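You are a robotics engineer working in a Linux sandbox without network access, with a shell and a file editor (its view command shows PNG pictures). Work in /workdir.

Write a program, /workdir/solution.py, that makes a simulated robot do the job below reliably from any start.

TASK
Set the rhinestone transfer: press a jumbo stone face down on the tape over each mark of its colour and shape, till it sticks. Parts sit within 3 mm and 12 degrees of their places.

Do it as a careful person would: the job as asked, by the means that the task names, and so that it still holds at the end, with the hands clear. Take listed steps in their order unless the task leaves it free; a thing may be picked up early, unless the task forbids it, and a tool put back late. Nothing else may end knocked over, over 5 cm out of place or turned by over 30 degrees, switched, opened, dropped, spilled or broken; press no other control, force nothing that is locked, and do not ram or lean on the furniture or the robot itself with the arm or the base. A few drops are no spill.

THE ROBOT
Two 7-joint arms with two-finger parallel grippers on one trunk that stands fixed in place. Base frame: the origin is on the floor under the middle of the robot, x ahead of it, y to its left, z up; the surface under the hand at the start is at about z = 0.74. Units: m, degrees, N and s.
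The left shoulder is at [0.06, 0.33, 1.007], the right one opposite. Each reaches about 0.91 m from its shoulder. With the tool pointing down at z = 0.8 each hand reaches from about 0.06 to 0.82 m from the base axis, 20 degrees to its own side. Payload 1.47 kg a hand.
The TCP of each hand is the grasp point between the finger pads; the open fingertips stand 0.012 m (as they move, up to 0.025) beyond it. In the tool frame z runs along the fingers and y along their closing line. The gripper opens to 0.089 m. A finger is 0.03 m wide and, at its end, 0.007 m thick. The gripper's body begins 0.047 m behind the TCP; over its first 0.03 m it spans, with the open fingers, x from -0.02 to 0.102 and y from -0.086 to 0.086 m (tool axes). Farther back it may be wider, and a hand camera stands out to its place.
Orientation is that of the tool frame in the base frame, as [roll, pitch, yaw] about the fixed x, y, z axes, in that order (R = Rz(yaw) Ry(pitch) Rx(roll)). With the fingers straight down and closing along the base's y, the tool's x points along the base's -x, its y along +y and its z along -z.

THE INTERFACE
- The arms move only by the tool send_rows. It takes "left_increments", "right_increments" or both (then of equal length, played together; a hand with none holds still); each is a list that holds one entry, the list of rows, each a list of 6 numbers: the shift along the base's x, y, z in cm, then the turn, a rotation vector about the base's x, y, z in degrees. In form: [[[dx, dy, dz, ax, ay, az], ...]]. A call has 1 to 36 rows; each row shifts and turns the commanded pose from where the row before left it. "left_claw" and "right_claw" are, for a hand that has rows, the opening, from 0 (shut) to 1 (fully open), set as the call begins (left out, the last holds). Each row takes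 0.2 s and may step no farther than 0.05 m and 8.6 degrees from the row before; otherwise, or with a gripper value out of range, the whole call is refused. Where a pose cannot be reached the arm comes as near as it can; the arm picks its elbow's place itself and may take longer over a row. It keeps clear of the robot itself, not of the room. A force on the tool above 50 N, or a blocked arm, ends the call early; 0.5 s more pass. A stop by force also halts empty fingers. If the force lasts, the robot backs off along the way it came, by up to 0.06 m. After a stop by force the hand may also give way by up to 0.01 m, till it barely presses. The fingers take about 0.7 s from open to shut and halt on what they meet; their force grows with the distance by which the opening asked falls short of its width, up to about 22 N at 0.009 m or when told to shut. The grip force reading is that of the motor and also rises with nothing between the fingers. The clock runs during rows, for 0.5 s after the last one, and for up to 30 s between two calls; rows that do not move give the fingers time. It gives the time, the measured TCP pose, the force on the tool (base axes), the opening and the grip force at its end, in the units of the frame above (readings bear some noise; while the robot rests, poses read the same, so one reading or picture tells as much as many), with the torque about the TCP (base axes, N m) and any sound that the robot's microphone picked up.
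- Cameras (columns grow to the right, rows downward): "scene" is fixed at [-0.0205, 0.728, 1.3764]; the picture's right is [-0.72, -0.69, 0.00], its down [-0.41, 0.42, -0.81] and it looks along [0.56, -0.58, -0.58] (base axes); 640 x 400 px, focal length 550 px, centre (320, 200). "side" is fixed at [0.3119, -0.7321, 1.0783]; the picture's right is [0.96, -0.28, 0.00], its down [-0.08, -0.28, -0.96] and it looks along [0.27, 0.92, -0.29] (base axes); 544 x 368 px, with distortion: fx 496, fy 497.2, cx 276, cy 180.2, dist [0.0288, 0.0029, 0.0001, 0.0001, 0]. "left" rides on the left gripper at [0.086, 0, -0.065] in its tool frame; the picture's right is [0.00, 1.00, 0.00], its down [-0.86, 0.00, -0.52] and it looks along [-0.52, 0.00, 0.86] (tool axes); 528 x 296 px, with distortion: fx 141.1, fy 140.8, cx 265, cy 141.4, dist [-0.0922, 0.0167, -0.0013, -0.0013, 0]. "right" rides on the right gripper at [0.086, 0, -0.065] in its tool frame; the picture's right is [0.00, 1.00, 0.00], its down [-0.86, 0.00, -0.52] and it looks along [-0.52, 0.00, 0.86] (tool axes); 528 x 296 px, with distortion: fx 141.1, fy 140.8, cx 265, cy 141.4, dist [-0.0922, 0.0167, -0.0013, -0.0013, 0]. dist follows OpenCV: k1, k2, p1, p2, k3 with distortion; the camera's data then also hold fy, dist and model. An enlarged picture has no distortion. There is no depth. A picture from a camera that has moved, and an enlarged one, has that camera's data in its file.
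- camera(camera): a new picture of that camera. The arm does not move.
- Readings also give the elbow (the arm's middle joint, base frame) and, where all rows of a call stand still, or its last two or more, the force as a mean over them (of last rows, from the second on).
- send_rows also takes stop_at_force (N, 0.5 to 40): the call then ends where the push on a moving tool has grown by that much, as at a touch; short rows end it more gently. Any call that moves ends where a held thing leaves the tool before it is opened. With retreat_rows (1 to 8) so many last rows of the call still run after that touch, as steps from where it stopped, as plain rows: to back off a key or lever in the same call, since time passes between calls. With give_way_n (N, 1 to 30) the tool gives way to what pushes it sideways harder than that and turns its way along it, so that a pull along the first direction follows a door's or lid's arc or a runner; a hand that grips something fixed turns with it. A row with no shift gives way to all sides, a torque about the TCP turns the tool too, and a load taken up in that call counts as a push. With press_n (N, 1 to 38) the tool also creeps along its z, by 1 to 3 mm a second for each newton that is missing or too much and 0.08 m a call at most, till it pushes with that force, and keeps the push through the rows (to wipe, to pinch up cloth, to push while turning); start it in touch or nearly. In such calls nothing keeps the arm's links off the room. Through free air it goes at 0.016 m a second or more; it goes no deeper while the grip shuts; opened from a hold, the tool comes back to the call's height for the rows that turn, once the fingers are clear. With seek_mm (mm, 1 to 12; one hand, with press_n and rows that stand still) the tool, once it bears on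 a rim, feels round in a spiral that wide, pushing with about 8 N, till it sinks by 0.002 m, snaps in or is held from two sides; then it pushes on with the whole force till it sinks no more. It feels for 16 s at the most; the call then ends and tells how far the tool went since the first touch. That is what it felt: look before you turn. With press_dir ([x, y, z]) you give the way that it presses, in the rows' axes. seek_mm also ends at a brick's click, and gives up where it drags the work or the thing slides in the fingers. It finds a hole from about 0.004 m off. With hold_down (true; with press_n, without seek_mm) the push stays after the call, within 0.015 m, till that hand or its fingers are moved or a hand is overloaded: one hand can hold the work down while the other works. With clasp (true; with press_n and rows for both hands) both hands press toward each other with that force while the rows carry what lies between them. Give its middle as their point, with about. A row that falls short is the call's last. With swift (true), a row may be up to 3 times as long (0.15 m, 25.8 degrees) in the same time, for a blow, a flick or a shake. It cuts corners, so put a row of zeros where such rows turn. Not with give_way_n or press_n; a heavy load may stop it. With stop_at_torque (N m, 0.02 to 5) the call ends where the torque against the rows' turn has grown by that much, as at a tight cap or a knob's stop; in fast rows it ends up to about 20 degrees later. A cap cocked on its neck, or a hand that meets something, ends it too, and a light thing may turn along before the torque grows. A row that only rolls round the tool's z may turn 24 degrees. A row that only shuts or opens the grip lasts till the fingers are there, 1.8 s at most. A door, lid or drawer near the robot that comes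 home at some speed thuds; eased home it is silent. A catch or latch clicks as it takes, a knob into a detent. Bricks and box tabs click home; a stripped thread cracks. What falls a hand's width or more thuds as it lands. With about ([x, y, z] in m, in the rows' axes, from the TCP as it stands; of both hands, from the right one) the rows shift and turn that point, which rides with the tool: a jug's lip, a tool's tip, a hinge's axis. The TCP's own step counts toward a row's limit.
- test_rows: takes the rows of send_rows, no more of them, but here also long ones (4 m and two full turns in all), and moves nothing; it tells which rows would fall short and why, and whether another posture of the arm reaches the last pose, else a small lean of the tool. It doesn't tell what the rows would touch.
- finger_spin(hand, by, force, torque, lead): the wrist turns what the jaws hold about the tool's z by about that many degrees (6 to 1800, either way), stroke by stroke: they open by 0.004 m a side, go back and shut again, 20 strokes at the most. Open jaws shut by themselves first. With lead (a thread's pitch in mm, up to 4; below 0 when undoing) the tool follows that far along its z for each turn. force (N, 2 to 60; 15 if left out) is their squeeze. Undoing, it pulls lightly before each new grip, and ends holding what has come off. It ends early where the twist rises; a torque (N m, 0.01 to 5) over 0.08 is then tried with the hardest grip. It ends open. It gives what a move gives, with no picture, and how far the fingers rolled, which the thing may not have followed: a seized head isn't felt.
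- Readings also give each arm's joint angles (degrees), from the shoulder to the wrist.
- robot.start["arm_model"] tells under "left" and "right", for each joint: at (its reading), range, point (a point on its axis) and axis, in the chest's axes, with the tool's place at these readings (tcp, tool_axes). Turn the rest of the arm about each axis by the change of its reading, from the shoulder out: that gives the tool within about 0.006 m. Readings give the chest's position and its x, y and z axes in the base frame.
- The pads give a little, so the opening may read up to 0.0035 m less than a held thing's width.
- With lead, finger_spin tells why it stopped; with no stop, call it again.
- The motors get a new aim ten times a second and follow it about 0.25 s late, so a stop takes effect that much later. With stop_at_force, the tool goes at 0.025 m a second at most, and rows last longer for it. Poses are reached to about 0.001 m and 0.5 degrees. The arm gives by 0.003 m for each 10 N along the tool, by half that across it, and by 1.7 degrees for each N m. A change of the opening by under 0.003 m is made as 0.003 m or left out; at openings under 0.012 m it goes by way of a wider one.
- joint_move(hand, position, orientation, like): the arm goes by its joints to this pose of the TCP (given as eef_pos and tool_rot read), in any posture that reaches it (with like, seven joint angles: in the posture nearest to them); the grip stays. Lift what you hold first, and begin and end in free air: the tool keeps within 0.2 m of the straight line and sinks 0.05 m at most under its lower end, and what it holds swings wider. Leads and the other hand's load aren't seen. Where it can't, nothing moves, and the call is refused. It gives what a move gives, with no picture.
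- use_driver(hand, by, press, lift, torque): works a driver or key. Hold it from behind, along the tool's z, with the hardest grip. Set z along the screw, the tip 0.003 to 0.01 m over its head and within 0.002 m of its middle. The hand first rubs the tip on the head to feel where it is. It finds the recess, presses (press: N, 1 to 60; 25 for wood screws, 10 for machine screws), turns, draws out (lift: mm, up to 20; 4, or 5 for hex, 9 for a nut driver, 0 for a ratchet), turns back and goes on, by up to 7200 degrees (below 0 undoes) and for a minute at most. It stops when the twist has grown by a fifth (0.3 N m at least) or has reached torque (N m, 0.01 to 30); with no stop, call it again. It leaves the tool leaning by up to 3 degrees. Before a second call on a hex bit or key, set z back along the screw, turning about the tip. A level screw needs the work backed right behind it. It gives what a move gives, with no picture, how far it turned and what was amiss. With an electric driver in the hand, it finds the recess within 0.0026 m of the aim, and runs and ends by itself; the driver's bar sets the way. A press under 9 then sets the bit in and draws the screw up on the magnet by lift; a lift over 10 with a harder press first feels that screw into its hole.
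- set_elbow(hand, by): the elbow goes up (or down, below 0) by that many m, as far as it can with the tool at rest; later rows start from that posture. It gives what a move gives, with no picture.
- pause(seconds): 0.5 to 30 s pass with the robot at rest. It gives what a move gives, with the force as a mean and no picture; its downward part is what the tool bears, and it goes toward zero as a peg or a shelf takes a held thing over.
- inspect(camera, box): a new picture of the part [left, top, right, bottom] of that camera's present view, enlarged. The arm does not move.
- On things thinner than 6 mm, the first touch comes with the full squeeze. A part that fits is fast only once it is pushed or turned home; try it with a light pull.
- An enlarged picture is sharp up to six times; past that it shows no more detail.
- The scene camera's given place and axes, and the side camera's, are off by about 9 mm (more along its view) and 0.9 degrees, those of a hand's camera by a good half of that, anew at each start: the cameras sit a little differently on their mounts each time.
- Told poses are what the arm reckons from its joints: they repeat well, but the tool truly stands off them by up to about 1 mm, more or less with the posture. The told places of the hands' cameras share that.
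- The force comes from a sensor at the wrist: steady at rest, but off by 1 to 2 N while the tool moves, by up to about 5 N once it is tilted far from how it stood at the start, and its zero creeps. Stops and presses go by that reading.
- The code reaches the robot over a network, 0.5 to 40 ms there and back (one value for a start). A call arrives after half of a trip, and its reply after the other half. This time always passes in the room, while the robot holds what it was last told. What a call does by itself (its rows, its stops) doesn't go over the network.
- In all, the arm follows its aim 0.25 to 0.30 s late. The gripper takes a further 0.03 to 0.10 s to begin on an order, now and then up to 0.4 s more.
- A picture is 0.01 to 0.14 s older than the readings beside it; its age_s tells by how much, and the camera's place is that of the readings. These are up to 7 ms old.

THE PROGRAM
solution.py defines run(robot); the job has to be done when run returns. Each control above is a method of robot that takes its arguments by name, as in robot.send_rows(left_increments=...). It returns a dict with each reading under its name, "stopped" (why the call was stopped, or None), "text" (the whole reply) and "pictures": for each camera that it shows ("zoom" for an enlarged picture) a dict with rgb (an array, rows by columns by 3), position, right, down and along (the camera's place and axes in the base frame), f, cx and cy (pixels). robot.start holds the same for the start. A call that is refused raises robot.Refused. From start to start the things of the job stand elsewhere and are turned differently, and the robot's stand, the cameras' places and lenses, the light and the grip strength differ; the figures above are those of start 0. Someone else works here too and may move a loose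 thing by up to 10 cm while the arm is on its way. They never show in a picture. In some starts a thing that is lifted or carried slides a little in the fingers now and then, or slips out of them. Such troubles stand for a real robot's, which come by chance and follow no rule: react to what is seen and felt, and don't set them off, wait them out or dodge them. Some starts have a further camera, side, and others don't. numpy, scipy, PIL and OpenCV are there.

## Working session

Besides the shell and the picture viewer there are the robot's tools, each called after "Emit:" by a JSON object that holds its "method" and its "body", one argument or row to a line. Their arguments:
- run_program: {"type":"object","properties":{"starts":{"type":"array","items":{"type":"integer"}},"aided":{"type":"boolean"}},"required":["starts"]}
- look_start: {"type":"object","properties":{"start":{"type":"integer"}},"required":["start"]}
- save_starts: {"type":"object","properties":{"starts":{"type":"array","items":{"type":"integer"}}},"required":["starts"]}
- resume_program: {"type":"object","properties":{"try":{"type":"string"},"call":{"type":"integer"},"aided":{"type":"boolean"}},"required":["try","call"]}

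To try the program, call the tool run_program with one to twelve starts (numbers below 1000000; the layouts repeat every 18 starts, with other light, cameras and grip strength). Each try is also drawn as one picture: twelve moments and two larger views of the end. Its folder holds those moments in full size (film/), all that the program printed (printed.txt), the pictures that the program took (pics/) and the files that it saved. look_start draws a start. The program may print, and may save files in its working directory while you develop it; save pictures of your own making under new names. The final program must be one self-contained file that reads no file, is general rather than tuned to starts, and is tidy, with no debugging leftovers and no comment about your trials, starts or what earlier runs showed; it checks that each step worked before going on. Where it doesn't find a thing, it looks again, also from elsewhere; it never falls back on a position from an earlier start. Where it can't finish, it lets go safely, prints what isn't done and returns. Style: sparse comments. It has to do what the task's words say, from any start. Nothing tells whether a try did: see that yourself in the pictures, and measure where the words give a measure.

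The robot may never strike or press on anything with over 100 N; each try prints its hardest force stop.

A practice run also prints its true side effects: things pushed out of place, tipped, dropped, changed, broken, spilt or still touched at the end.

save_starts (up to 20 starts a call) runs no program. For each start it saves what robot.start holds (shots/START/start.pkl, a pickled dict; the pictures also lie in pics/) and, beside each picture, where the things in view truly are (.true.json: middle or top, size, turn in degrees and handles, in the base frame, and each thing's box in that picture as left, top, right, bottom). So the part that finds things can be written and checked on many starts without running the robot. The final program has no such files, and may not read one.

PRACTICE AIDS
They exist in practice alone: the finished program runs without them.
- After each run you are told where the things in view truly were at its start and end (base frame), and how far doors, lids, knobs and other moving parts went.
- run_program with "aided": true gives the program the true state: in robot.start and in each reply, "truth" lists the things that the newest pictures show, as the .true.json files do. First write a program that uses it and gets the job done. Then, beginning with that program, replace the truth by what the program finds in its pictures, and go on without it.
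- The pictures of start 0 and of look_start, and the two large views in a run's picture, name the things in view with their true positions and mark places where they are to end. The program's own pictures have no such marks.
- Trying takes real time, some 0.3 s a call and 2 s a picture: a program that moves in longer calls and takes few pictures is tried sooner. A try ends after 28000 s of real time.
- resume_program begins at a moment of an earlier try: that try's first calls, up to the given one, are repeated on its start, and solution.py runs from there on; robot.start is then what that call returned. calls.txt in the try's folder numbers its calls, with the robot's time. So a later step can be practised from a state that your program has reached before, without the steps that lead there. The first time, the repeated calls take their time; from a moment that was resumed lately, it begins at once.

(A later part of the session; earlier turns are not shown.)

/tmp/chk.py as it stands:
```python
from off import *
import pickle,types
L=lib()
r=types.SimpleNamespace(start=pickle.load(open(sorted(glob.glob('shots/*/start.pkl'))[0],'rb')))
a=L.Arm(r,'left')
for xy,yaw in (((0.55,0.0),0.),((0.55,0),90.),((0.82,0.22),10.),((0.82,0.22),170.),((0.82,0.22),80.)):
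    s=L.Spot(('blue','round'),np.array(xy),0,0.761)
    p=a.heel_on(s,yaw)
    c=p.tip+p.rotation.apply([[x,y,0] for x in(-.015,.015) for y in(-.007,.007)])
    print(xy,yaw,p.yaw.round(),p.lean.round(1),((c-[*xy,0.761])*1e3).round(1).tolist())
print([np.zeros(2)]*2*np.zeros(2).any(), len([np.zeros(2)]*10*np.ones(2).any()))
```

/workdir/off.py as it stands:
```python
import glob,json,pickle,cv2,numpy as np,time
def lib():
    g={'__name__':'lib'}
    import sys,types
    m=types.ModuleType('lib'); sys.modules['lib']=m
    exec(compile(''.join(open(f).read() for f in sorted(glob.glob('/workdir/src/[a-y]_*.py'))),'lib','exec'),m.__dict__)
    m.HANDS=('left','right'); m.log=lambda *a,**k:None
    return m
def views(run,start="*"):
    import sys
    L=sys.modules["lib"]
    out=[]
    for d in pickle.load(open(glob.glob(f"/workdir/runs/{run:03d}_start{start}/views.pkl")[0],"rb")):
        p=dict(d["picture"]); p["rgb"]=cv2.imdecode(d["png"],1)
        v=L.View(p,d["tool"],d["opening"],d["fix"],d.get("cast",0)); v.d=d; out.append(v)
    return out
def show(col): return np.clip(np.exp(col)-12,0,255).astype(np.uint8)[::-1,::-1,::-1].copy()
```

Emit:
{"method": "run_program", "body": {
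  "starts": [54000,55801,61204,63005,73816,75608,77411,79214,81007,82810],
  "aided": false
}}

```text
start 54000: the program ran to its end; ended at 1065 s after 845 calls; force stops 0; side effects: none; picture: runs/055_start54000/film.png
truly, at the start (base frame, m): pattern board middle [0.565, 0.085, 0.746], turned -90.0 degrees; jumbo orange stone middle [0.422, 0.043, 0.744], turned 66.0 degrees; jumbo orange stone middle [0.765, -0.195, 0.744], turned 132.0 degrees; jumbo orange stone middle [0.635, -0.086, 0.744], turned 88.0 degrees; jumbo orange stone middle [0.72, -0.077, 0.744], turned -96.0 degrees; jumbo orange stone middle [0.348, -0.196, 0.744], turned 41.0 degrees; jumbo orange stone middle [0.412, -0.084, 0.744], turned 87.0 degrees; jumbo orange stone middle [0.715, -0.157, 0.744], turned 136.0 degrees; jumbo orange stone middle [0.443, -0.176, 0.744], turned 71.0 degrees; jumbo blue stone middle [0.609, 0.392, 0.744], turned 7.0 degrees; jumbo blue stone middle [0.317, 0.233, 0.744], turned 140.0 degrees; jumbo blue stone middle [0.394, 0.164, 0.744], turned 104.0 degrees; jumbo blue stone middle [0.438, 0.343, 0.744], turned -88.0 degrees; jumbo blue stone middle [0.48, 0.488, 0.744], turned -2.0 degrees; jumbo blue stone middle [0.372, 0.301, 0.744], turned -106.0 degrees; jumbo blue stone middle [0.565, 0.289, 0.748], turned -15.0 degrees
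truly, at the end (base frame, m): pattern board middle [0.565, 0.085, 0.746], turned -90.0 degrees; jumbo orange stone middle [0.584, 0.009, 0.756], turned 73.0 degrees; jumbo orange stone middle [0.609, 0.064, 0.756], turned 131.0 degrees; jumbo orange stone middle [0.572, 0.036, 0.756], turned -10.0 degrees; jumbo orange stone middle [0.573, 0.062, 0.756], turned 174.0 degrees; jumbo orange stone middle [0.556, 0.01, 0.756], turned 35.0 degrees; jumbo orange stone middle [0.611, 0.009, 0.756], turned 71.0 degrees; jumbo orange stone middle [0.61, 0.036, 0.757], turned 48.0 degrees; jumbo orange stone middle [0.53, 0.009, 0.756], turned 67.0 degrees; jumbo blue stone middle [0.602, 0.154, 0.756], turned -54.0 degrees; jumbo blue stone middle [0.556, 0.101, 0.756], turned 139.0 degrees; jumbo blue stone middle [0.529, 0.101, 0.756], turned 112.0 degrees; jumbo blue stone middle [0.583, 0.101, 0.756], turned -107.0 degrees; jumbo blue stone middle [0.61, 0.101, 0.756], turned -45.0 degrees; jumbo blue stone middle [0.546, 0.142, 0.756], turned 43.0 degrees; jumbo blue stone middle [0.569, 0.128, 0.756], turned 56.0 degrees
All 20 stones are set.

start 55801: the program ran to its end; ended at 1122 s after 911 calls; force stops 0; side effects: none; picture: runs/055_start55801/film.png
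truly, at the start (base frame, m): pattern board middle [0.565, -0.065, 0.746], turned -90.0 degrees; jumbo orange stone middle [0.433, -0.046, 0.744], turned 57.0 degrees; jumbo orange stone middle [0.638, -0.215, 0.744], turned -51.0 degrees; jumbo orange stone middle [0.741, -0.221, 0.744], turned -74.0 degrees; jumbo orange stone middle [0.702, -0.41, 0.744], turned 150.0 degrees; jumbo orange stone middle [0.361, -0.204, 0.744], turned -78.0 degrees; jumbo orange stone middle [0.723, -0.181, 0.744], turned 80.0 degrees; jumbo orange stone middle [0.418, -0.269, 0.744], turned 94.0 degrees; jumbo orange stone middle [0.752, -0.348, 0.744], turned 135.0 degrees; jumbo blue stone middle [0.413, 0.114, 0.744], turned 81.0 degrees; jumbo blue stone middle [0.541, 0.345, 0.744], turned -154.0 degrees; jumbo blue stone middle [0.638, 0.308, 0.744], turned -108.0 degrees; jumbo blue stone middle [0.485, 0.331, 0.744], turned 136.0 degrees; jumbo blue stone middle [0.345, 0.141, 0.744], turned -13.0 degrees; jumbo blue stone middle [0.462, 0.156, 0.744], turned -129.0 degrees; jumbo blue stone middle [0.519, 0.263, 0.749], turned -150.0 degrees
truly, at the end (base frame, m): pattern board middle [0.566, -0.065, 0.746], turned -90.0 degrees; jumbo orange stone middle [0.611, -0.141, 0.756], turned 36.0 degrees; jumbo orange stone middle [0.557, -0.14, 0.756], turned -43.0 degrees; jumbo orange stone middle [0.61, -0.114, 0.756], turned -157.0 degrees; jumbo orange stone middle [0.529, -0.14, 0.756], turned 170.0 degrees; jumbo orange stone middle [0.583, -0.141, 0.756], turned -81.0 degrees; jumbo orange stone middle [0.572, -0.114, 0.756], turned -4.0 degrees; jumbo orange stone middle [0.572, -0.087, 0.756], turned 13.0 degrees; jumbo orange stone middle [0.61, -0.086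, 0.756], turned 91.0 degrees; jumbo blue stone middle [0.557, -0.049, 0.756], turned 90.0 degrees; jumbo blue stone middle [0.576, 0.005, 0.756], turned -101.0 degrees; jumbo blue stone middle [0.602, 0.004, 0.756], turned -124.0 degrees; jumbo blue stone middle [0.529, -0.048, 0.756], turned 117.0 degrees; jumbo blue stone middle [0.583, -0.049, 0.757], turned -13.0 degrees; jumbo blue stone middle [0.611, -0.048, 0.756], turned -124.0 degrees; jumbo blue stone middle [0.567, -0.022, 0.756], turned -76.0 degrees
A step failed: the orange round stone is not where it was.
A step failed: the orange round stone is not where it was.
All 20 stones are set.

start 61204: the program ran to its end; ended at 1128 s after 899 calls; force stops 0; side effects: none; picture: runs/055_start61204/film.png
truly, at the start (base frame, m): pattern board middle [0.565, -0.115, 0.746], turned -90.0 degrees; jumbo orange stone middle [0.736, -0.248, 0.744], turned -119.0 degrees; jumbo orange stone middle [0.699, -0.39, 0.744], turned 61.0 degrees; jumbo orange stone middle [0.727, -0.298, 0.744], turned 11.0 degrees; jumbo orange stone middle [0.564, -0.465, 0.744], turned 144.0 degrees; jumbo orange stone middle [0.53, -0.31, 0.748], turned 125.0 degrees; jumbo orange stone middle [0.621, -0.275, 0.744], turned 157.0 degrees; jumbo orange stone middle [0.339, -0.251, 0.744], turned 65.0 degrees; jumbo orange stone middle [0.429, -0.449, 0.744], turned -135.0 degrees; jumbo blue stone middle [0.541, 0.17, 0.748], turned -81.0 degrees; jumbo blue stone middle [0.423, 0.032, 0.744], turned -23.0 degrees; jumbo blue stone middle [0.732, -0.111, 0.744], turned 43.0 degrees; jumbo blue stone middle [0.728, -0.064, 0.744], turned 89.0 degrees; jumbo blue stone middle [0.796, 0.178, 0.744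], turned 85.0 degrees; jumbo blue stone middle [0.523, 0.135, 0.748], turned -4.0 degrees; jumbo blue stone middle [0.395, 0.078, 0.744], turned -80.0 degrees
truly, at the end (base frame, m): pattern board middle [0.566, -0.115, 0.746], turned -90.0 degrees; jumbo orange stone middle [0.573, -0.137, 0.756], turned 162.0 degrees; jumbo orange stone middle [0.572, -0.163, 0.756], turned -4.0 degrees; jumbo orange stone middle [0.611, -0.164, 0.756], turned -64.0 degrees; jumbo orange stone middle [0.611, -0.19, 0.757], turned -159.0 degrees; jumbo orange stone middle [0.555, -0.191, 0.756], turned 139.0 degrees; jumbo orange stone middle [0.529, -0.191, 0.756], turned 165.0 degrees; jumbo orange stone middle [0.61, -0.137, 0.756], turned -23.0 degrees; jumbo orange stone middle [0.583, -0.19, 0.756], turned -132.0 degrees; jumbo blue stone middle [0.568, -0.072, 0.757], turned 11.0 degrees; jumbo blue stone middle [0.583, -0.099, 0.756], turned -3.0 degrees; jumbo blue stone middle [0.61, -0.072, 0.756], turned -29.0 degrees; jumbo blue stone middle [0.546, -0.057, 0.756], turned 69.0 degrees; jumbo blue stone middle [0.526, -0.039, 0.756], turned -141.0 degrees; jumbo blue stone middle [0.609, -0.099, 0.756], turned -32.0 degrees; jumbo blue stone middle [0.556, -0.099, 0.756], turned -84.0 degrees
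A step failed: the fingers did not get hold of the orange round stone.
A step failed: the orange round stone is not where it was.
All 20 stones are set.

start 63005: the program ran to its end; ended at 2424 s after 2199 calls; force stops 0; side effects: none; picture: runs/055_start63005/film.png
truly, at the start (base frame, m): pattern board middle [0.565, -0.065, 0.746], turned -90.0 degrees; jumbo orange stone middle [0.698, -0.136, 0.744], turned -170.0 degrees; jumbo orange stone middle [0.41, -0.108, 0.744], turned -7.0 degrees; jumbo orange stone middle [0.592, -0.337, 0.748], turned -8.0 degrees; jumbo orange stone middle [0.405, 0.002, 0.744], turned -65.0 degrees; jumbo orange stone middle [0.716, -0.228, 0.744], turned -162.0 degrees; jumbo orange stone middle [0.669, -0.411, 0.744], turned 104.0 degrees; jumbo orange stone middle [0.425, -0.363, 0.744], turned 22.0 degrees; jumbo orange stone middle [0.348, -0.181, 0.744], turned 21.0 degrees; jumbo blue stone middle [0.317, 0.171, 0.744], turned -93.0 degrees; jumbo blue stone middle [0.436, 0.278, 0.744], turned 124.0 degrees; jumbo blue stone middle [0.532, 0.206, 0.748], turned -99.0 degrees; jumbo blue stone middle [0.708, -0.026, 0.744], turned -162.0 degrees; jumbo blue stone middle [0.494, 0.245, 0.744], turned 5.0 degrees; jumbo blue stone middle [0.354, 0.082, 0.744], turned 171.0 degrees; jumbo blue stone middle [0.729, -0.071, 0.744], turned 21.0 degrees
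truly, at the end (base frame, m): pattern board middle [0.566, -0.065, 0.746], turned -90.0 degrees; jumbo orange stone middle [0.611, -0.086, 0.756], turned 104.0 degrees; jumbo orange stone middle [0.584, -0.14, 0.756], turned -18.0 degrees; jumbo orange stone middle [0.573, -0.114, 0.756], turned -80.0 degrees; jumbo orange stone middle [0.611, -0.14, 0.756], turned -73.0 degrees; jumbo orange stone middle [0.574, -0.086, 0.756], turned 123.0 degrees; jumbo orange stone middle [0.612, -0.113, 0.756], turned 30.0 degrees; jumbo orange stone middle [0.557, -0.141, 0.756], turned 46.0 degrees; jumbo orange stone middle [0.53, -0.14, 0.756], turned 16.0 degrees; jumbo blue stone middle [0.584, -0.048, 0.756], turned -96.0 degrees; jumbo blue stone middle [0.556, -0.049, 0.756], turned 112.0 degrees; jumbo blue stone middle [0.61, -0.049, 0.756], turned -102.0 degrees; jumbo blue stone middle [0.604, 0.004, 0.756], turned -168.0 degrees; jumbo blue stone middle [0.529, -0.049, 0.756], turned -17.0 degrees; jumbo blue stone middle [0.577, 0.004, 0.756], turned -93.0 degrees; jumbo blue stone middle [0.61, -0.022, 0.756], turned -63.0 degrees
A step failed: the fingers did not get hold of the blue round stone.
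The blue round stone is 2.3 mm and 0 degrees off.
A step failed: the blue round stone is not where it was.
A step failed: the blue round stone is not where it was.
A step failed: the blue round stone is not where it was.
A step failed: no blue round stone was found.
A step failed: no blue round stone was found.
A step failed: no blue round stone was found.
A step failed: no blue round stone was found.
A step failed: no blue round stone was found.
A step failed: no blue round stone was found.
The orange round stone is 2.9 mm and 0 degrees off.
The green drop stone is 4.6 mm and 2 degrees off.
A step failed: no blue round stone was found.
A step failed: no blue round stone was found.
A step failed: no blue round stone was found.
A step failed: no blue round stone was found.
A step failed: no blue round stone was found.
A step failed: no blue round stone was found.
A step failed: no blue round stone was found.
A step failed: no blue round stone was found.
A step failed: no blue round stone was found.
A step failed: no blue round stone was found.
A step failed: no blue round stone was found.
A step failed: no blue round stone was found.
Not done, with 19 of 20 stones set: these marks have no stone: blue round.

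start 73816: the program ran to its end; ended at 1231 s after 979 calls; force stops 0; side effects: none; picture: runs/055_start73816/film.png
truly, at the start (base frame, m): pattern board middle [0.615, -0.065, 0.746], turned -90.0 degrees; jumbo orange stone middle [0.76, -0.145, 0.744], turned -91.0 degrees; jumbo orange stone middle [0.438, -0.377, 0.744], turned -90.0 degrees; jumbo orange stone middle [0.709, -0.221, 0.744], turned 175.0 degrees; jumbo orange stone middle [0.518, -0.264, 0.744], turned -6.0 degrees; jumbo orange stone middle [0.775, -0.29, 0.744], turned 73.0 degrees; jumbo orange stone middle [0.782, -0.2, 0.744], turned 56.0 degrees; jumbo orange stone middle [0.738, -0.367, 0.744], turned -147.0 degrees; jumbo orange stone middle [0.648, -0.401, 0.744], turned 131.0 degrees; jumbo blue stone middle [0.588, 0.122, 0.748], turned 155.0 degrees; jumbo blue stone middle [0.604, 0.167, 0.748], turned 130.0 degrees; jumbo blue stone middle [0.46, 0.038, 0.744], turned -48.0 degrees; jumbo blue stone middle [0.43, 0.257, 0.744], turned 73.0 degrees; jumbo blue stone middle [0.459, 0.117, 0.744], turned 154.0 degrees; jumbo blue stone middle [0.78, 0.227, 0.744], turned -30.0 degrees; jumbo blue stone middle [0.614, 0.327, 0.744], turned -149.0 degrees
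truly, at the end (base frame, m): pattern board middle [0.616, -0.065, 0.746], turned -90.0 degrees; jumbo orange stone middle [0.623, -0.086, 0.756], turned -174.0 degrees; jumbo orange stone middle [0.633, -0.14, 0.756], turned -61.0 degrees; jumbo orange stone middle [0.661, -0.141, 0.756], turned -176.0 degrees; jumbo orange stone middle [0.606, -0.14, 0.756], turned 8.0 degrees; jumbo orange stone middle [0.66, -0.113, 0.756], turned 0.0 degrees; jumbo orange stone middle [0.661, -0.087, 0.756], turned -39.0 degrees; jumbo orange stone middle [0.623, -0.113, 0.756], turned 144.0 degrees; jumbo orange stone middle [0.579, -0.14, 0.756], turned 154.0 degrees; jumbo blue stone middle [0.618, -0.021, 0.756], turned -113.0 degrees; jumbo blue stone middle [0.626, 0.005, 0.756], turned -170.0 degrees; jumbo blue stone middle [0.606, -0.048, 0.756], turned -37.0 degrees; jumbo blue stone middle [0.633, -0.049, 0.756], turned 49.0 degrees; jumbo blue stone middle [0.661, -0.048, 0.756], turned 163.0 degrees; jumbo blue stone middle [0.596, -0.007, 0.756], turned -58.0 degrees; jumbo blue stone middle [0.579, -0.049, 0.756], turned -173.0 degrees
A step failed: the blue round stone is not where it was.
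A step failed: the blue round stone is not where it was.
A step failed: the right arm was stopped: stopped in row 32 (right hand): the held thing left the tool; the commanded pose is now the measured one.
All 20 stones are set.

start 75608: the program ran to its end; ended at 1062 s after 832 calls; force stops 0; side effects: none; picture: runs/055_start75608/film.png
truly, at the start (base frame, m): pattern board middle [0.565, 0.035, 0.746], turned -90.0 degrees; jumbo orange stone middle [0.706, -0.018, 0.744], turned -59.0 degrees; jumbo orange stone middle [0.631, -0.306, 0.744], turned -155.0 degrees; jumbo orange stone middle [0.716, -0.154, 0.744], turned 11.0 degrees; jumbo orange stone middle [0.4, -0.12, 0.744], turned -12.0 degrees; jumbo orange stone middle [0.451, -0.169, 0.744], turned 12.0 degrees; jumbo orange stone middle [0.395, -0.044, 0.744], turned -120.0 degrees; jumbo orange stone middle [0.369, -0.211, 0.744], turned 20.0 degrees; jumbo orange stone middle [0.537, -0.14, 0.748], turned -58.0 degrees; jumbo blue stone middle [0.302, 0.125, 0.744], turned -74.0 degrees; jumbo blue stone middle [0.46, 0.383, 0.744], turned 67.0 degrees; jumbo blue stone middle [0.686, 0.328, 0.744], turned 179.0 degrees; jumbo blue stone middle [0.361, 0.189, 0.744], turned 108.0 degrees; jumbo blue stone middle [0.573, 0.185, 0.744], turned -153.0 degrees; jumbo blue stone middle [0.435, 0.142, 0.744], turned -70.0 degrees; jumbo blue stone middle [0.36, 0.141, 0.744], turned 127.0 degrees
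truly, at the end (base frame, m): pattern board middle [0.565, 0.035, 0.746], turned -90.0 degrees; jumbo orange stone middle [0.61, 0.014, 0.756], turned -159.0 degrees; jumbo orange stone middle [0.61, -0.013, 0.756], turned 135.0 degrees; jumbo orange stone middle [0.572, 0.013, 0.756], turned -73.0 degrees; jumbo orange stone middle [0.611, -0.041, 0.756], turned -20.0 degrees; jumbo orange stone middle [0.556, -0.041, 0.756], turned 9.0 degrees; jumbo orange stone middle [0.529, -0.041, 0.756], turned -141.0 degrees; jumbo orange stone middle [0.583, -0.042, 0.756], turned 18.0 degrees; jumbo orange stone middle [0.573, -0.013, 0.756], turned -153.0 degrees; jumbo blue stone middle [0.583, 0.051, 0.756], turned -63.0 degrees; jumbo blue stone middle [0.529, 0.05, 0.756], turned 38.0 degrees; jumbo blue stone middle [0.545, 0.092, 0.756], turned -41.0 degrees; jumbo blue stone middle [0.556, 0.051, 0.756], turned 116.0 degrees; jumbo blue stone middle [0.611, 0.078, 0.756], turned -159.0 degrees; jumbo blue stone middle [0.567, 0.078, 0.756], turned 21.0 degrees; jumbo blue stone middle [0.61, 0.051, 0.756], turned 140.0 degrees
All 20 stones are set.

start 77411: the program ran to its end; ended at 1041 s after 833 calls; force stops 0; side effects: none; picture: runs/055_start77411/film.png
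truly, at the start (base frame, m): pattern board middle [0.458, 0.025, 0.746], turned -178.0 degrees; jumbo orange stone middle [0.68, 0.053, 0.744], turned -89.0 degrees; jumbo orange stone middle [0.617, -0.061, 0.744], turned -128.0 degrees; jumbo orange stone middle [0.455, -0.13, 0.744], turned 149.0 degrees; jumbo orange stone middle [0.733, 0.036, 0.744], turned 21.0 degrees; jumbo orange stone middle [0.715, -0.215, 0.744], turned -92.0 degrees; jumbo orange stone middle [0.647, -0.312, 0.744], turned 162.0 degrees; jumbo orange stone middle [0.734, -0.144, 0.744], turned -3.0 degrees; jumbo orange stone middle [0.629, -0.26, 0.744], turned -31.0 degrees; jumbo blue stone middle [0.493, 0.177, 0.744], turned -111.0 degrees; jumbo blue stone middle [0.649, 0.094, 0.744], turned 70.0 degrees; jumbo blue stone middle [0.531, 0.219, 0.748], turned -38.0 degrees; jumbo blue stone middle [0.684, -0.019, 0.744], turned 36.0 degrees; jumbo blue stone middle [0.474, 0.293, 0.744], turned -42.0 degrees; jumbo blue stone middle [0.43, 0.412, 0.744], turned -64.0 degrees; jumbo blue stone middle [0.735, 0.32, 0.744], turned -38.0 degrees
truly, at the end (base frame, m): pattern board middle [0.459, 0.025, 0.746], turned -178.0 degrees; jumbo orange stone middle [0.438, 0.017, 0.756], turned -84.0 degrees; jumbo orange stone middle [0.385, -0.022, 0.756], turned 135.0 degrees; jumbo orange stone middle [0.384, 0.032, 0.756], turned 171.0 degrees; jumbo orange stone middle [0.439, -0.02, 0.756], turned 39.0 degrees; jumbo orange stone middle [0.411, 0.017, 0.756], turned -82.0 degrees; jumbo orange stone middle [0.384, 0.004, 0.756], turned 138.0 degrees; jumbo orange stone middle [0.412, -0.022, 0.756], turned 1.0 degrees; jumbo orange stone middle [0.382, 0.058, 0.756],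 turned 119.0 degrees; jumbo blue stone middle [0.476, 0.008, 0.756], turned -53.0 degrees; jumbo blue stone middle [0.503, -0.019, 0.756], turned 96.0 degrees; jumbo blue stone middle [0.477, -0.018, 0.756], turned 50.0 degrees; jumbo blue stone middle [0.533, 0.066, 0.756], turned 97.0 degrees; jumbo blue stone middle [0.474, 0.063, 0.756], turned 34.0 degrees; jumbo blue stone middle [0.475, 0.034, 0.756], turned -97.0 degrees; jumbo blue stone middle [0.517, 0.046, 0.756], turned -23.0 degrees
All 20 stones are set.

start 79214: the program ran to its end; ended at 1054 s after 843 calls; force stops 0; side effects: none; picture: runs/055_start79214/film.png
truly, at the start (base frame, m): pattern board middle [0.565, -0.065, 0.746], turned -90.0 degrees; jumbo orange stone middle [0.719, -0.325, 0.744], turned 140.0 degrees; jumbo orange stone middle [0.565, -0.356, 0.748], turned -8.0 degrees; jumbo orange stone middle [0.715, -0.214, 0.744], turned -100.0 degrees; jumbo orange stone middle [0.449, -0.267, 0.744], turned -75.0 degrees; jumbo orange stone middle [0.702, -0.09, 0.744], turned -84.0 degrees; jumbo orange stone middle [0.698, -0.27, 0.744], turned 54.0 degrees; jumbo orange stone middle [0.703, -0.036, 0.744], turned 27.0 degrees; jumbo orange stone middle [0.748, -0.382, 0.744], turned 7.0 degrees; jumbo blue stone middle [0.361, 0.013, 0.744], turned 93.0 degrees; jumbo blue stone middle [0.564, 0.085, 0.744], turned 64.0 degrees; jumbo blue stone middle [0.389, 0.07, 0.744], turned -75.0 degrees; jumbo blue stone middle [0.586, 0.157, 0.748], turned -108.0 degrees; jumbo blue stone middle [0.347, 0.168, 0.744], turned -59.0 degrees; jumbo blue stone middle [0.479, 0.151, 0.744], turned 99.0 degrees; jumbo blue stone middle [0.743, 0.209, 0.744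], turned 178.0 degrees
truly, at the end (base frame, m): pattern board middle [0.566, -0.065, 0.746], turned -90.0 degrees; jumbo orange stone middle [0.529, -0.141, 0.756], turned 161.0 degrees; jumbo orange stone middle [0.611, -0.141, 0.756], turned 12.0 degrees; jumbo orange stone middle [0.572, -0.114, 0.756], turned 179.0 degrees; jumbo orange stone middle [0.584, -0.141, 0.756], turned -67.0 degrees; jumbo orange stone middle [0.61, -0.113, 0.756], turned -174.0 degrees; jumbo orange stone middle [0.556, -0.141, 0.756], turned 65.0 degrees; jumbo orange stone middle [0.61, -0.087, 0.756], turned -69.0 degrees; jumbo orange stone middle [0.573, -0.086, 0.756], turned -61.0 degrees; jumbo blue stone middle [0.568, -0.021, 0.756], turned -150.0 degrees; jumbo blue stone middle [0.546, -0.008, 0.756], turned -51.0 degrees; jumbo blue stone middle [0.529, -0.049, 0.756], turned -55.0 degrees; jumbo blue stone middle [0.61, -0.021, 0.756], turned 2.0 degrees; jumbo blue stone middle [0.61, -0.049, 0.756], turned -63.0 degrees; jumbo blue stone middle [0.576, 0.004, 0.756], turned 171.0 degrees; jumbo blue stone middle [0.527, 0.012, 0.756], turned -55.0 degrees
All 20 stones are set.

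start 81007: the program ran to its end; ended at 1104 s after 855 calls; force stops 0; side effects: none; picture: runs/055_start81007/film.png
truly, at the start (base frame, m): pattern board middle [0.489, -0.032, 0.746], turned -2.0 degrees; jumbo orange stone middle [0.727, -0.128, 0.744], turned -176.0 degrees; jumbo orange stone middle [0.476, -0.161, 0.744], turned 91.0 degrees; jumbo orange stone middle [0.726, -0.358, 0.744], turned -175.0 degrees; jumbo orange stone middle [0.363, -0.189, 0.744], turned -170.0 degrees; jumbo orange stone middle [0.646, -0.138, 0.744], turned -52.0 degrees; jumbo orange stone middle [0.626, -0.28, 0.748], turned -48.0 degrees; jumbo orange stone middle [0.63, -0.184, 0.744], turned 139.0 degrees; jumbo orange stone middle [0.716, -0.267, 0.744], turned 2.0 degrees; jumbo blue stone middle [0.401, 0.102, 0.744], turned -111.0 degrees; jumbo blue stone middle [0.589, 0.365, 0.744], turned -173.0 degrees; jumbo blue stone middle [0.522, 0.405, 0.744], turned -84.0 degrees; jumbo blue stone middle [0.339, 0.129, 0.744], turned 152.0 degrees; jumbo blue stone middle [0.664, 0.02, 0.744], turned 82.0 degrees; jumbo blue stone middle [0.527, 0.203, 0.748], turned 83.0 degrees; jumbo blue stone middle [0.728, -0.078, 0.744], turned -109.0 degrees
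truly, at the end (base frame, m): pattern board middle [0.489, -0.032, 0.746], turned -2.0 degrees; jumbo orange stone middle [0.512, 0.013, 0.756], turned -171.0 degrees; jumbo orange stone middle [0.564, -0.044, 0.757], turned -5.0 degrees; jumbo orange stone middle [0.511, -0.026, 0.756], turned -154.0 degrees; jumbo orange stone middle [0.564, -0.071, 0.756], turned -164.0 degrees; jumbo orange stone middle [0.538, -0.026, 0.756], turned -53.0 degrees; jumbo orange stone middle [0.565, -0.017, 0.756], turned -128.0 degrees; jumbo orange stone middle [0.567, 0.01, 0.756], turned 52.0 degrees; jumbo orange stone middle [0.539, 0.012, 0.756], turned 5.0 degrees; jumbo blue stone middle [0.473, -0.04, 0.756], turned -9.0 degrees; jumbo blue stone middle [0.421, -0.019, 0.756], turned 145.0 degrees; jumbo blue stone middle [0.472, -0.067, 0.756], turned -27.0 degrees; jumbo blue stone middle [0.474, -0.013, 0.756], turned -104.0 degrees; jumbo blue stone middle [0.422, 0.008, 0.756], turned 178.0 degrees; jumbo blue stone middle [0.446, -0.027, 0.756], turned 75.0 degrees; jumbo blue stone middle [0.431, -0.049, 0.756], turned 148.0 degrees
All 20 stones are set.

start 82810: the program ran to its end; ended at 1121 s after 879 calls; force stops 0; side effects: none; picture: runs/055_start82810/film.png
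truly, at the start (base frame, m): pattern board middle [0.565, -0.015, 0.746], turned -90.0 degrees; jumbo orange stone middle [0.638, -0.323, 0.744], turned 33.0 degrees; jumbo orange stone middle [0.567, -0.345, 0.744], turned 80.0 degrees; jumbo orange stone middle [0.412, -0.114, 0.744], turned -143.0 degrees; jumbo orange stone middle [0.745, -0.268, 0.744], turned 79.0 degrees; jumbo orange stone middle [0.401, -0.169, 0.744], turned -47.0 degrees; jumbo orange stone middle [0.728, -0.162, 0.744], turned -143.0 degrees; jumbo orange stone middle [0.458, -0.256, 0.744], turned 99.0 degrees; jumbo orange stone middle [0.426, -0.387, 0.744], turned 164.0 degrees; jumbo blue stone middle [0.556, 0.283, 0.748], turned -105.0 degrees; jumbo blue stone middle [0.426, 0.218, 0.744], turned -87.0 degrees; jumbo blue stone middle [0.735, -0.08, 0.744], turned 13.0 degrees; jumbo blue stone middle [0.581, 0.138, 0.744], turned 88.0 degrees; jumbo blue stone middle [0.714, 0.0, 0.744], turned 58.0 degrees; jumbo blue stone middle [0.615, 0.312, 0.744], turned -47.0 degrees; jumbo blue stone middle [0.404, 0.301, 0.744], turned 22.0 degrees
truly, at the end (base frame, m): pattern board middle [0.565, -0.015, 0.746], turned -90.0 degrees; jumbo orange stone middle [0.611, -0.063, 0.756], turned -32.0 degrees; jumbo orange stone middle [0.572, -0.064, 0.756], turned -127.0 degrees; jumbo orange stone middle [0.611, -0.091, 0.756], turned -150.0 degrees; jumbo orange stone middle [0.573, -0.036, 0.756], turned 0.0 degrees; jumbo orange stone middle [0.556, -0.091, 0.756], turned -52.0 degrees; jumbo orange stone middle [0.61, -0.037, 0.756], turned 138.0 degrees; jumbo orange stone middle [0.529, -0.091, 0.756], turned 106.0 degrees; jumbo orange stone middle [0.583, -0.09,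 0.756], turned -169.0 degrees; jumbo blue stone middle [0.61, 0.001, 0.757], turned -118.0 degrees; jumbo blue stone middle [0.53, 0.001, 0.756], turned -91.0 degrees; jumbo blue stone middle [0.61, 0.029, 0.756], turned -59.0 degrees; jumbo blue stone middle [0.568, 0.028, 0.756], turned 147.0 degrees; jumbo blue stone middle [0.546, 0.043, 0.756], turned 8.0 degrees; jumbo blue stone middle [0.576, 0.054, 0.756], turned 10.0 degrees; jumbo blue stone middle [0.556, 0.001, 0.756], turned -8.0 degrees
All 20 stones are set.
```

```bash
cd /workdir; md5sum solution.py; ls runs | tail -10
```

```text
6a3861ecef9c815fa1d999771526f6ec  solution.py
055_start54000
055_start55801
055_start61204
055_start63005
055_start73816
055_start75608
055_start77411
055_start79214
055_start81007
055_start82810
```

```bash
cd /workdir; md5sum solution.py bak/solution_v4.py; timeout 400 python chk.py 55 2>&1 | cut -c1-400
```

```text
6a3861ecef9c815fa1d999771526f6ec  solution.py
6a3861ecef9c815fa1d999771526f6ec  bak/solution_v4.py
055_start54000 max off 1.2 mean 0.7 drops off [0.7 1.2] turned [[-3, -3], [0, 0]] odd [] []
055_start55801 max off 1.3 mean 0.6 drops off [0.2 0.6] turned [[-1, -2], [0, 0]] odd [] []
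055_start61204 max off 1.0 mean 0.5 drops off [0.9 0.9] turned [[-3, -3], [-1, -1]] odd [] []
055_start63005 max off 3.4 mean 0.9 drops off [0.4 1.1] turned [[-3, -3], [0, 0]] odd [(('blue', -75.6, -39.7, 0), [(('blue', 'drop'), 0.3), ((None, 'drop'), 0.23)])] [(('blue', -75.6, -39.7, 0), [([0.0, -4.3], 0.3), ([-3.2, -1.8], 0.23)])]
055_start73816 max off 1.3 mean 0.7 drops off [1.3 0.6] turned [[-1, 0], [1, 2]] odd [] []
055_start75608 max off 1.5 mean 0.7 drops off [1.5 0.8] turned [[-3, -3], [0, 0]] odd [] []
055_start77411 max off 1.2 mean 0.6 drops off [0.1 0.8] turned [[-1, -1], [-1, -1]] odd [] []
055_start79214 max off 1.4 mean 0.6 drops off [0.7 1.4] turned [[-2, -2], [0, -1]] odd [] []
055_start81007 max off 1.4 mean 0.6 drops off [1.4 0.8] turned [[-1, -1], [0, 0]] odd [] []
055_start82810 max off 0.9 mean 0.5 drops off [0.3 0.9] turned [[-3, -3], [0, 0]] odd [] []
```

View /workdir/runs/055_start63005/film.png

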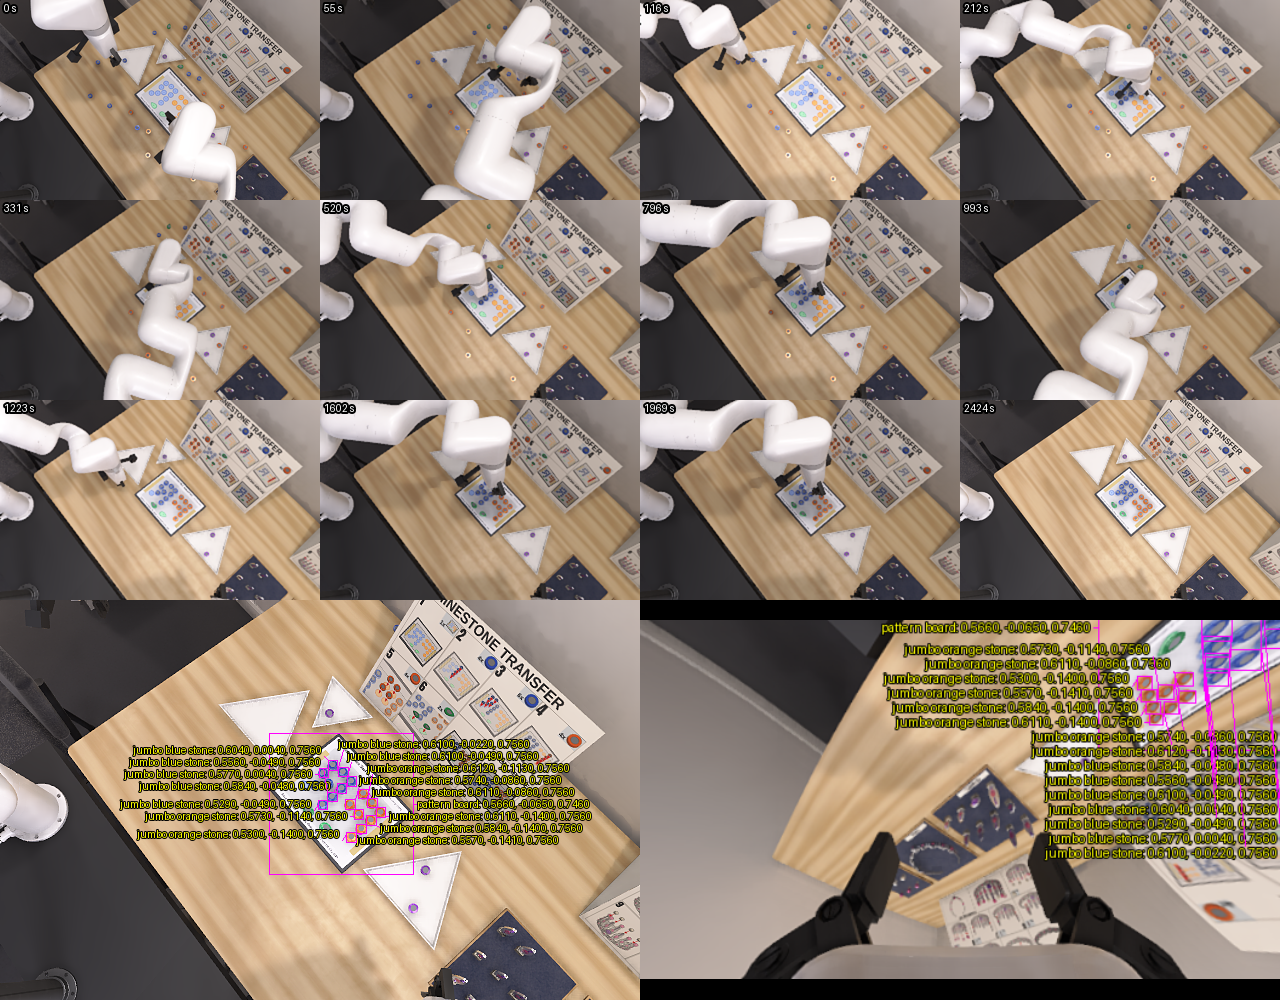

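```bash
cd /workdir; cat seq.py; ls runs/055_start63005 runs/055_start63005/film; ls runs/055_start63005/pics | wc -l; head -c 600 runs/055_start63005/calls.txt; timeout 200 python ov.py 55 2>&1 | tail -12
```

```text
"""seq.py RUNDIR first last [cols]: montage of the pictures taken by calls first..last"""
import sys,cv2,numpy as np,json
from chk import pics
d=sys.argv[1]
C=[l.split() for l in open(d+'/calls.txt')]
C=[c for c in C if len(c)>3]
shots=[int(c[0]) for c in C if c[3] in('inspect','camera')]
P=pics(d); assert len(P)==len(shots),(len(P),len(shots))
if len(sys.argv)==2:
    s=''.join({'inspect':'i','send_rows':'s','camera':'c','joint_move':'J'}.get(c[3],'?') for c in C)
    import re
    std=r'sisisissssscisssssssssscisi'
    k=0
    while k<len(s):
        m=re.match(r'sisisis{4,6}cis{9,11}ci',s[k:])
        if m: print('.',end=''); k+=m.end(); last=True; continue
        j=k+1
        while j<len(s) and not re.match(r'sisisis{4,6}cis{9,11}ci',s[j:]): j+=1
        t=re.sub(r'(.)\1{3,}',lambda m:m.group(1)+str(len(m.group(0))),s[k:j])
        print(f'[{k+1}-{j} {t}]',end=''); k=j
    print(); sys.exit()
a,b=int(sys.argv[2]),int(sys.argv[3]); cols=int(sys.argv[4]) if len(sys.argv)>4 else 4
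W=int(sys.argv[5]) if len(sys.argv)>5 else 240
T=[]
for n,(k,f) in zip(shots,P):
    if a<=n<=b:
        im=cv2.imread(f[:-5]+'.png'); s=W/max(im.shape[:2]); im=cv2.resize(im,None,fx=s,fy=s,interpolation=cv2.INTER_AREA)
        t=np.zeros((W,W,3),np.uint8); t[:im.shape[0],:im.shape[1]]=im[:W,:W]
        p=json.load(open(f)); cv2.putText(t,f"{n} {p['position'][0]:.2f} {p['position'][1]:.2f}",(2,W-4),0,0.45,(0,255,255),1); T.append(t)
while len(T)%cols: T.append(np.zeros((W,W,3),np.uint8))
cv2.imwrite('v/m1.png',np.vstack([np.hstack(T[i:i+cols]) for i in range(0,len(T),cols)]))
runs/055_start63005:
calls.txt
film
film.png
pics
printed.txt
solution.py

runs/055_start63005/film:
00_0s.png
01_55s.png
02_116s.png
03_212s.png
04_331s.png
05_520s.png
06_796s.png
07_993s.png
08_1223s.png
09_1602s.png
10_1969s.png
11_2424s.png
2184
1 3.0 s send_rows
2 4.5 s joint_move
3 6.9 s send_rows
4 8.9 s joint_move
5 12.7 s send_rows
6 12.7 s inspect
7 14.2 s send_rows
8 14.2 s inspect
9 16.4 s send_rows
10 16.4 s inspect
11 18.9 s send_rows
12 18.9 s inspect
13 20.7 s send_rows
14 20.7 s inspect
15 23.7 s send_rows
16 23.7 s inspect
17 28.6 s send_rows
18 32.1 s send_rows
19 32.1 s inspect
20 33.6 s send_rows
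21 33.6 s inspect
22 35.8 s send_rows
23 35.8 s inspect
24 38.4 s send_rows
25 38.4 s inspect
26 40.1 s send_rows
27 40.2 s inspect
28 43.1 s send_rows
29 43.1 s inspect
30 49.5 s send_rows
31 49.5 s inspect
32 49.6 s inspect
```

View /workdir/v/m1.png

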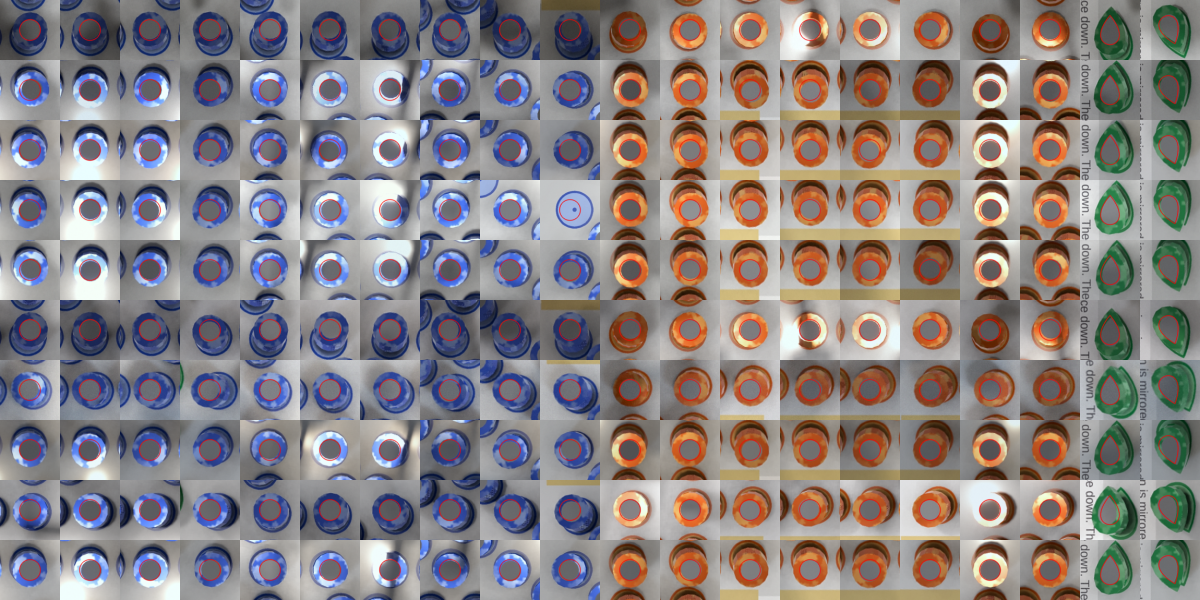

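```bash
cd /workdir; python seq.py runs/055_start63005 | cut -c1-1500
```

```text
[1-72 sJsJsisisisisisissisisisisisisi4si4si4si4ssi4si4si4si4si].....[199-209 sisisis5].[235-235 s]...[311-376 ssisissisisisssisisisssi4si4si4si4ssi4si4si4si4sis].[402-668 si4si4si4si4ssi4si4si4si4sissi4si4si4si4ssi4si4si4si4sissi4si4si4si4sJsi4si4si4si4sissi4si4si4si4sJsi4si4si4si4sissi4si4si4si4ssi4si4si4si4sissi4si4si4si4ssi4si4si4si4siss]....[769-825 sisisis5ciscis11cisisisis7cis11ci]...[901-901 s]..[952-2199 sisisis11isisis5cis14cissisci19sci19s136isci19sci19si4si4si4si4sJsi4si4si4si4sissi4si4si4si4sJsi4si4si4si4sissi4si4si4si4ssi4si4si4si4sissi4si4si4si4ssi4si4si4si4sissi4si4si4si4ssi4si4si4si4sissi4si4si4si4ssi4si4si4si4sissisci19sci19s136isci19sci19si4si4si4si4sJsi4si4si4si4sissi4si4si4si4ssi4si4si4si4sissi4si4si4si4ssi4si4si4si4sissi4si4si4si4sJsi4si4si4si4sissi4si4si4si4ssi4si4si4si4sissi4si4si4si4ssi4si4si4si4sissisci19sci19s135isci19sci19ss]
```

View /workdir/v/m2.png

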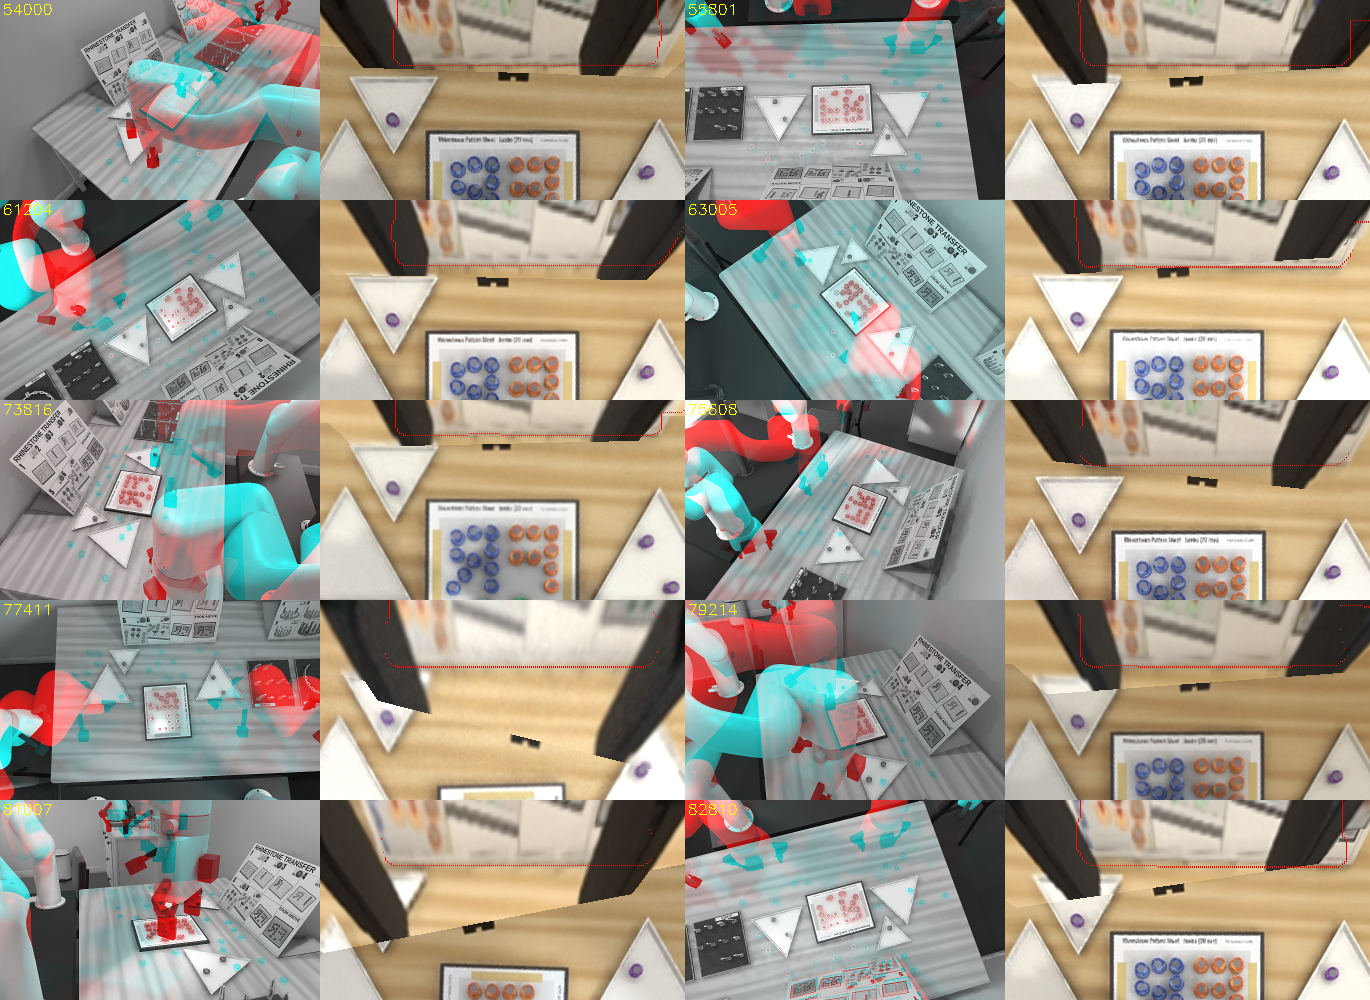

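View /workdir/runs/055_start63005/film/11_2424s.png

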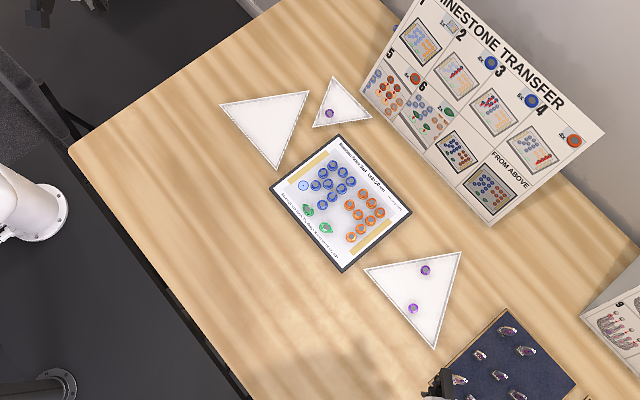

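```bash
cd /workdir; python seq.py runs/055_start63005 198 330 5 250; sed -n 196,214p runs/055_start63005/calls.txt | tr '\n' ';'
```

```text
196 254.7 s send_rows;197 254.7 s camera;198 254.8 s inspect;199 257.5 s send_rows;200 257.6 s inspect;201 259.3 s send_rows;202 259.3 s inspect;203 260.9 s send_rows;204 260.9 s inspect;205 262.3 s send_rows;206 265.4 s send_rows;207 266.9 s send_rows;208 268.5 s send_rows;209 270.0 s send_rows;210 273.4 s send_rows;211 273.4 s inspect;212 274.9 s send_rows;213 274.9 s inspect;214 276.4 s send_rows;
```

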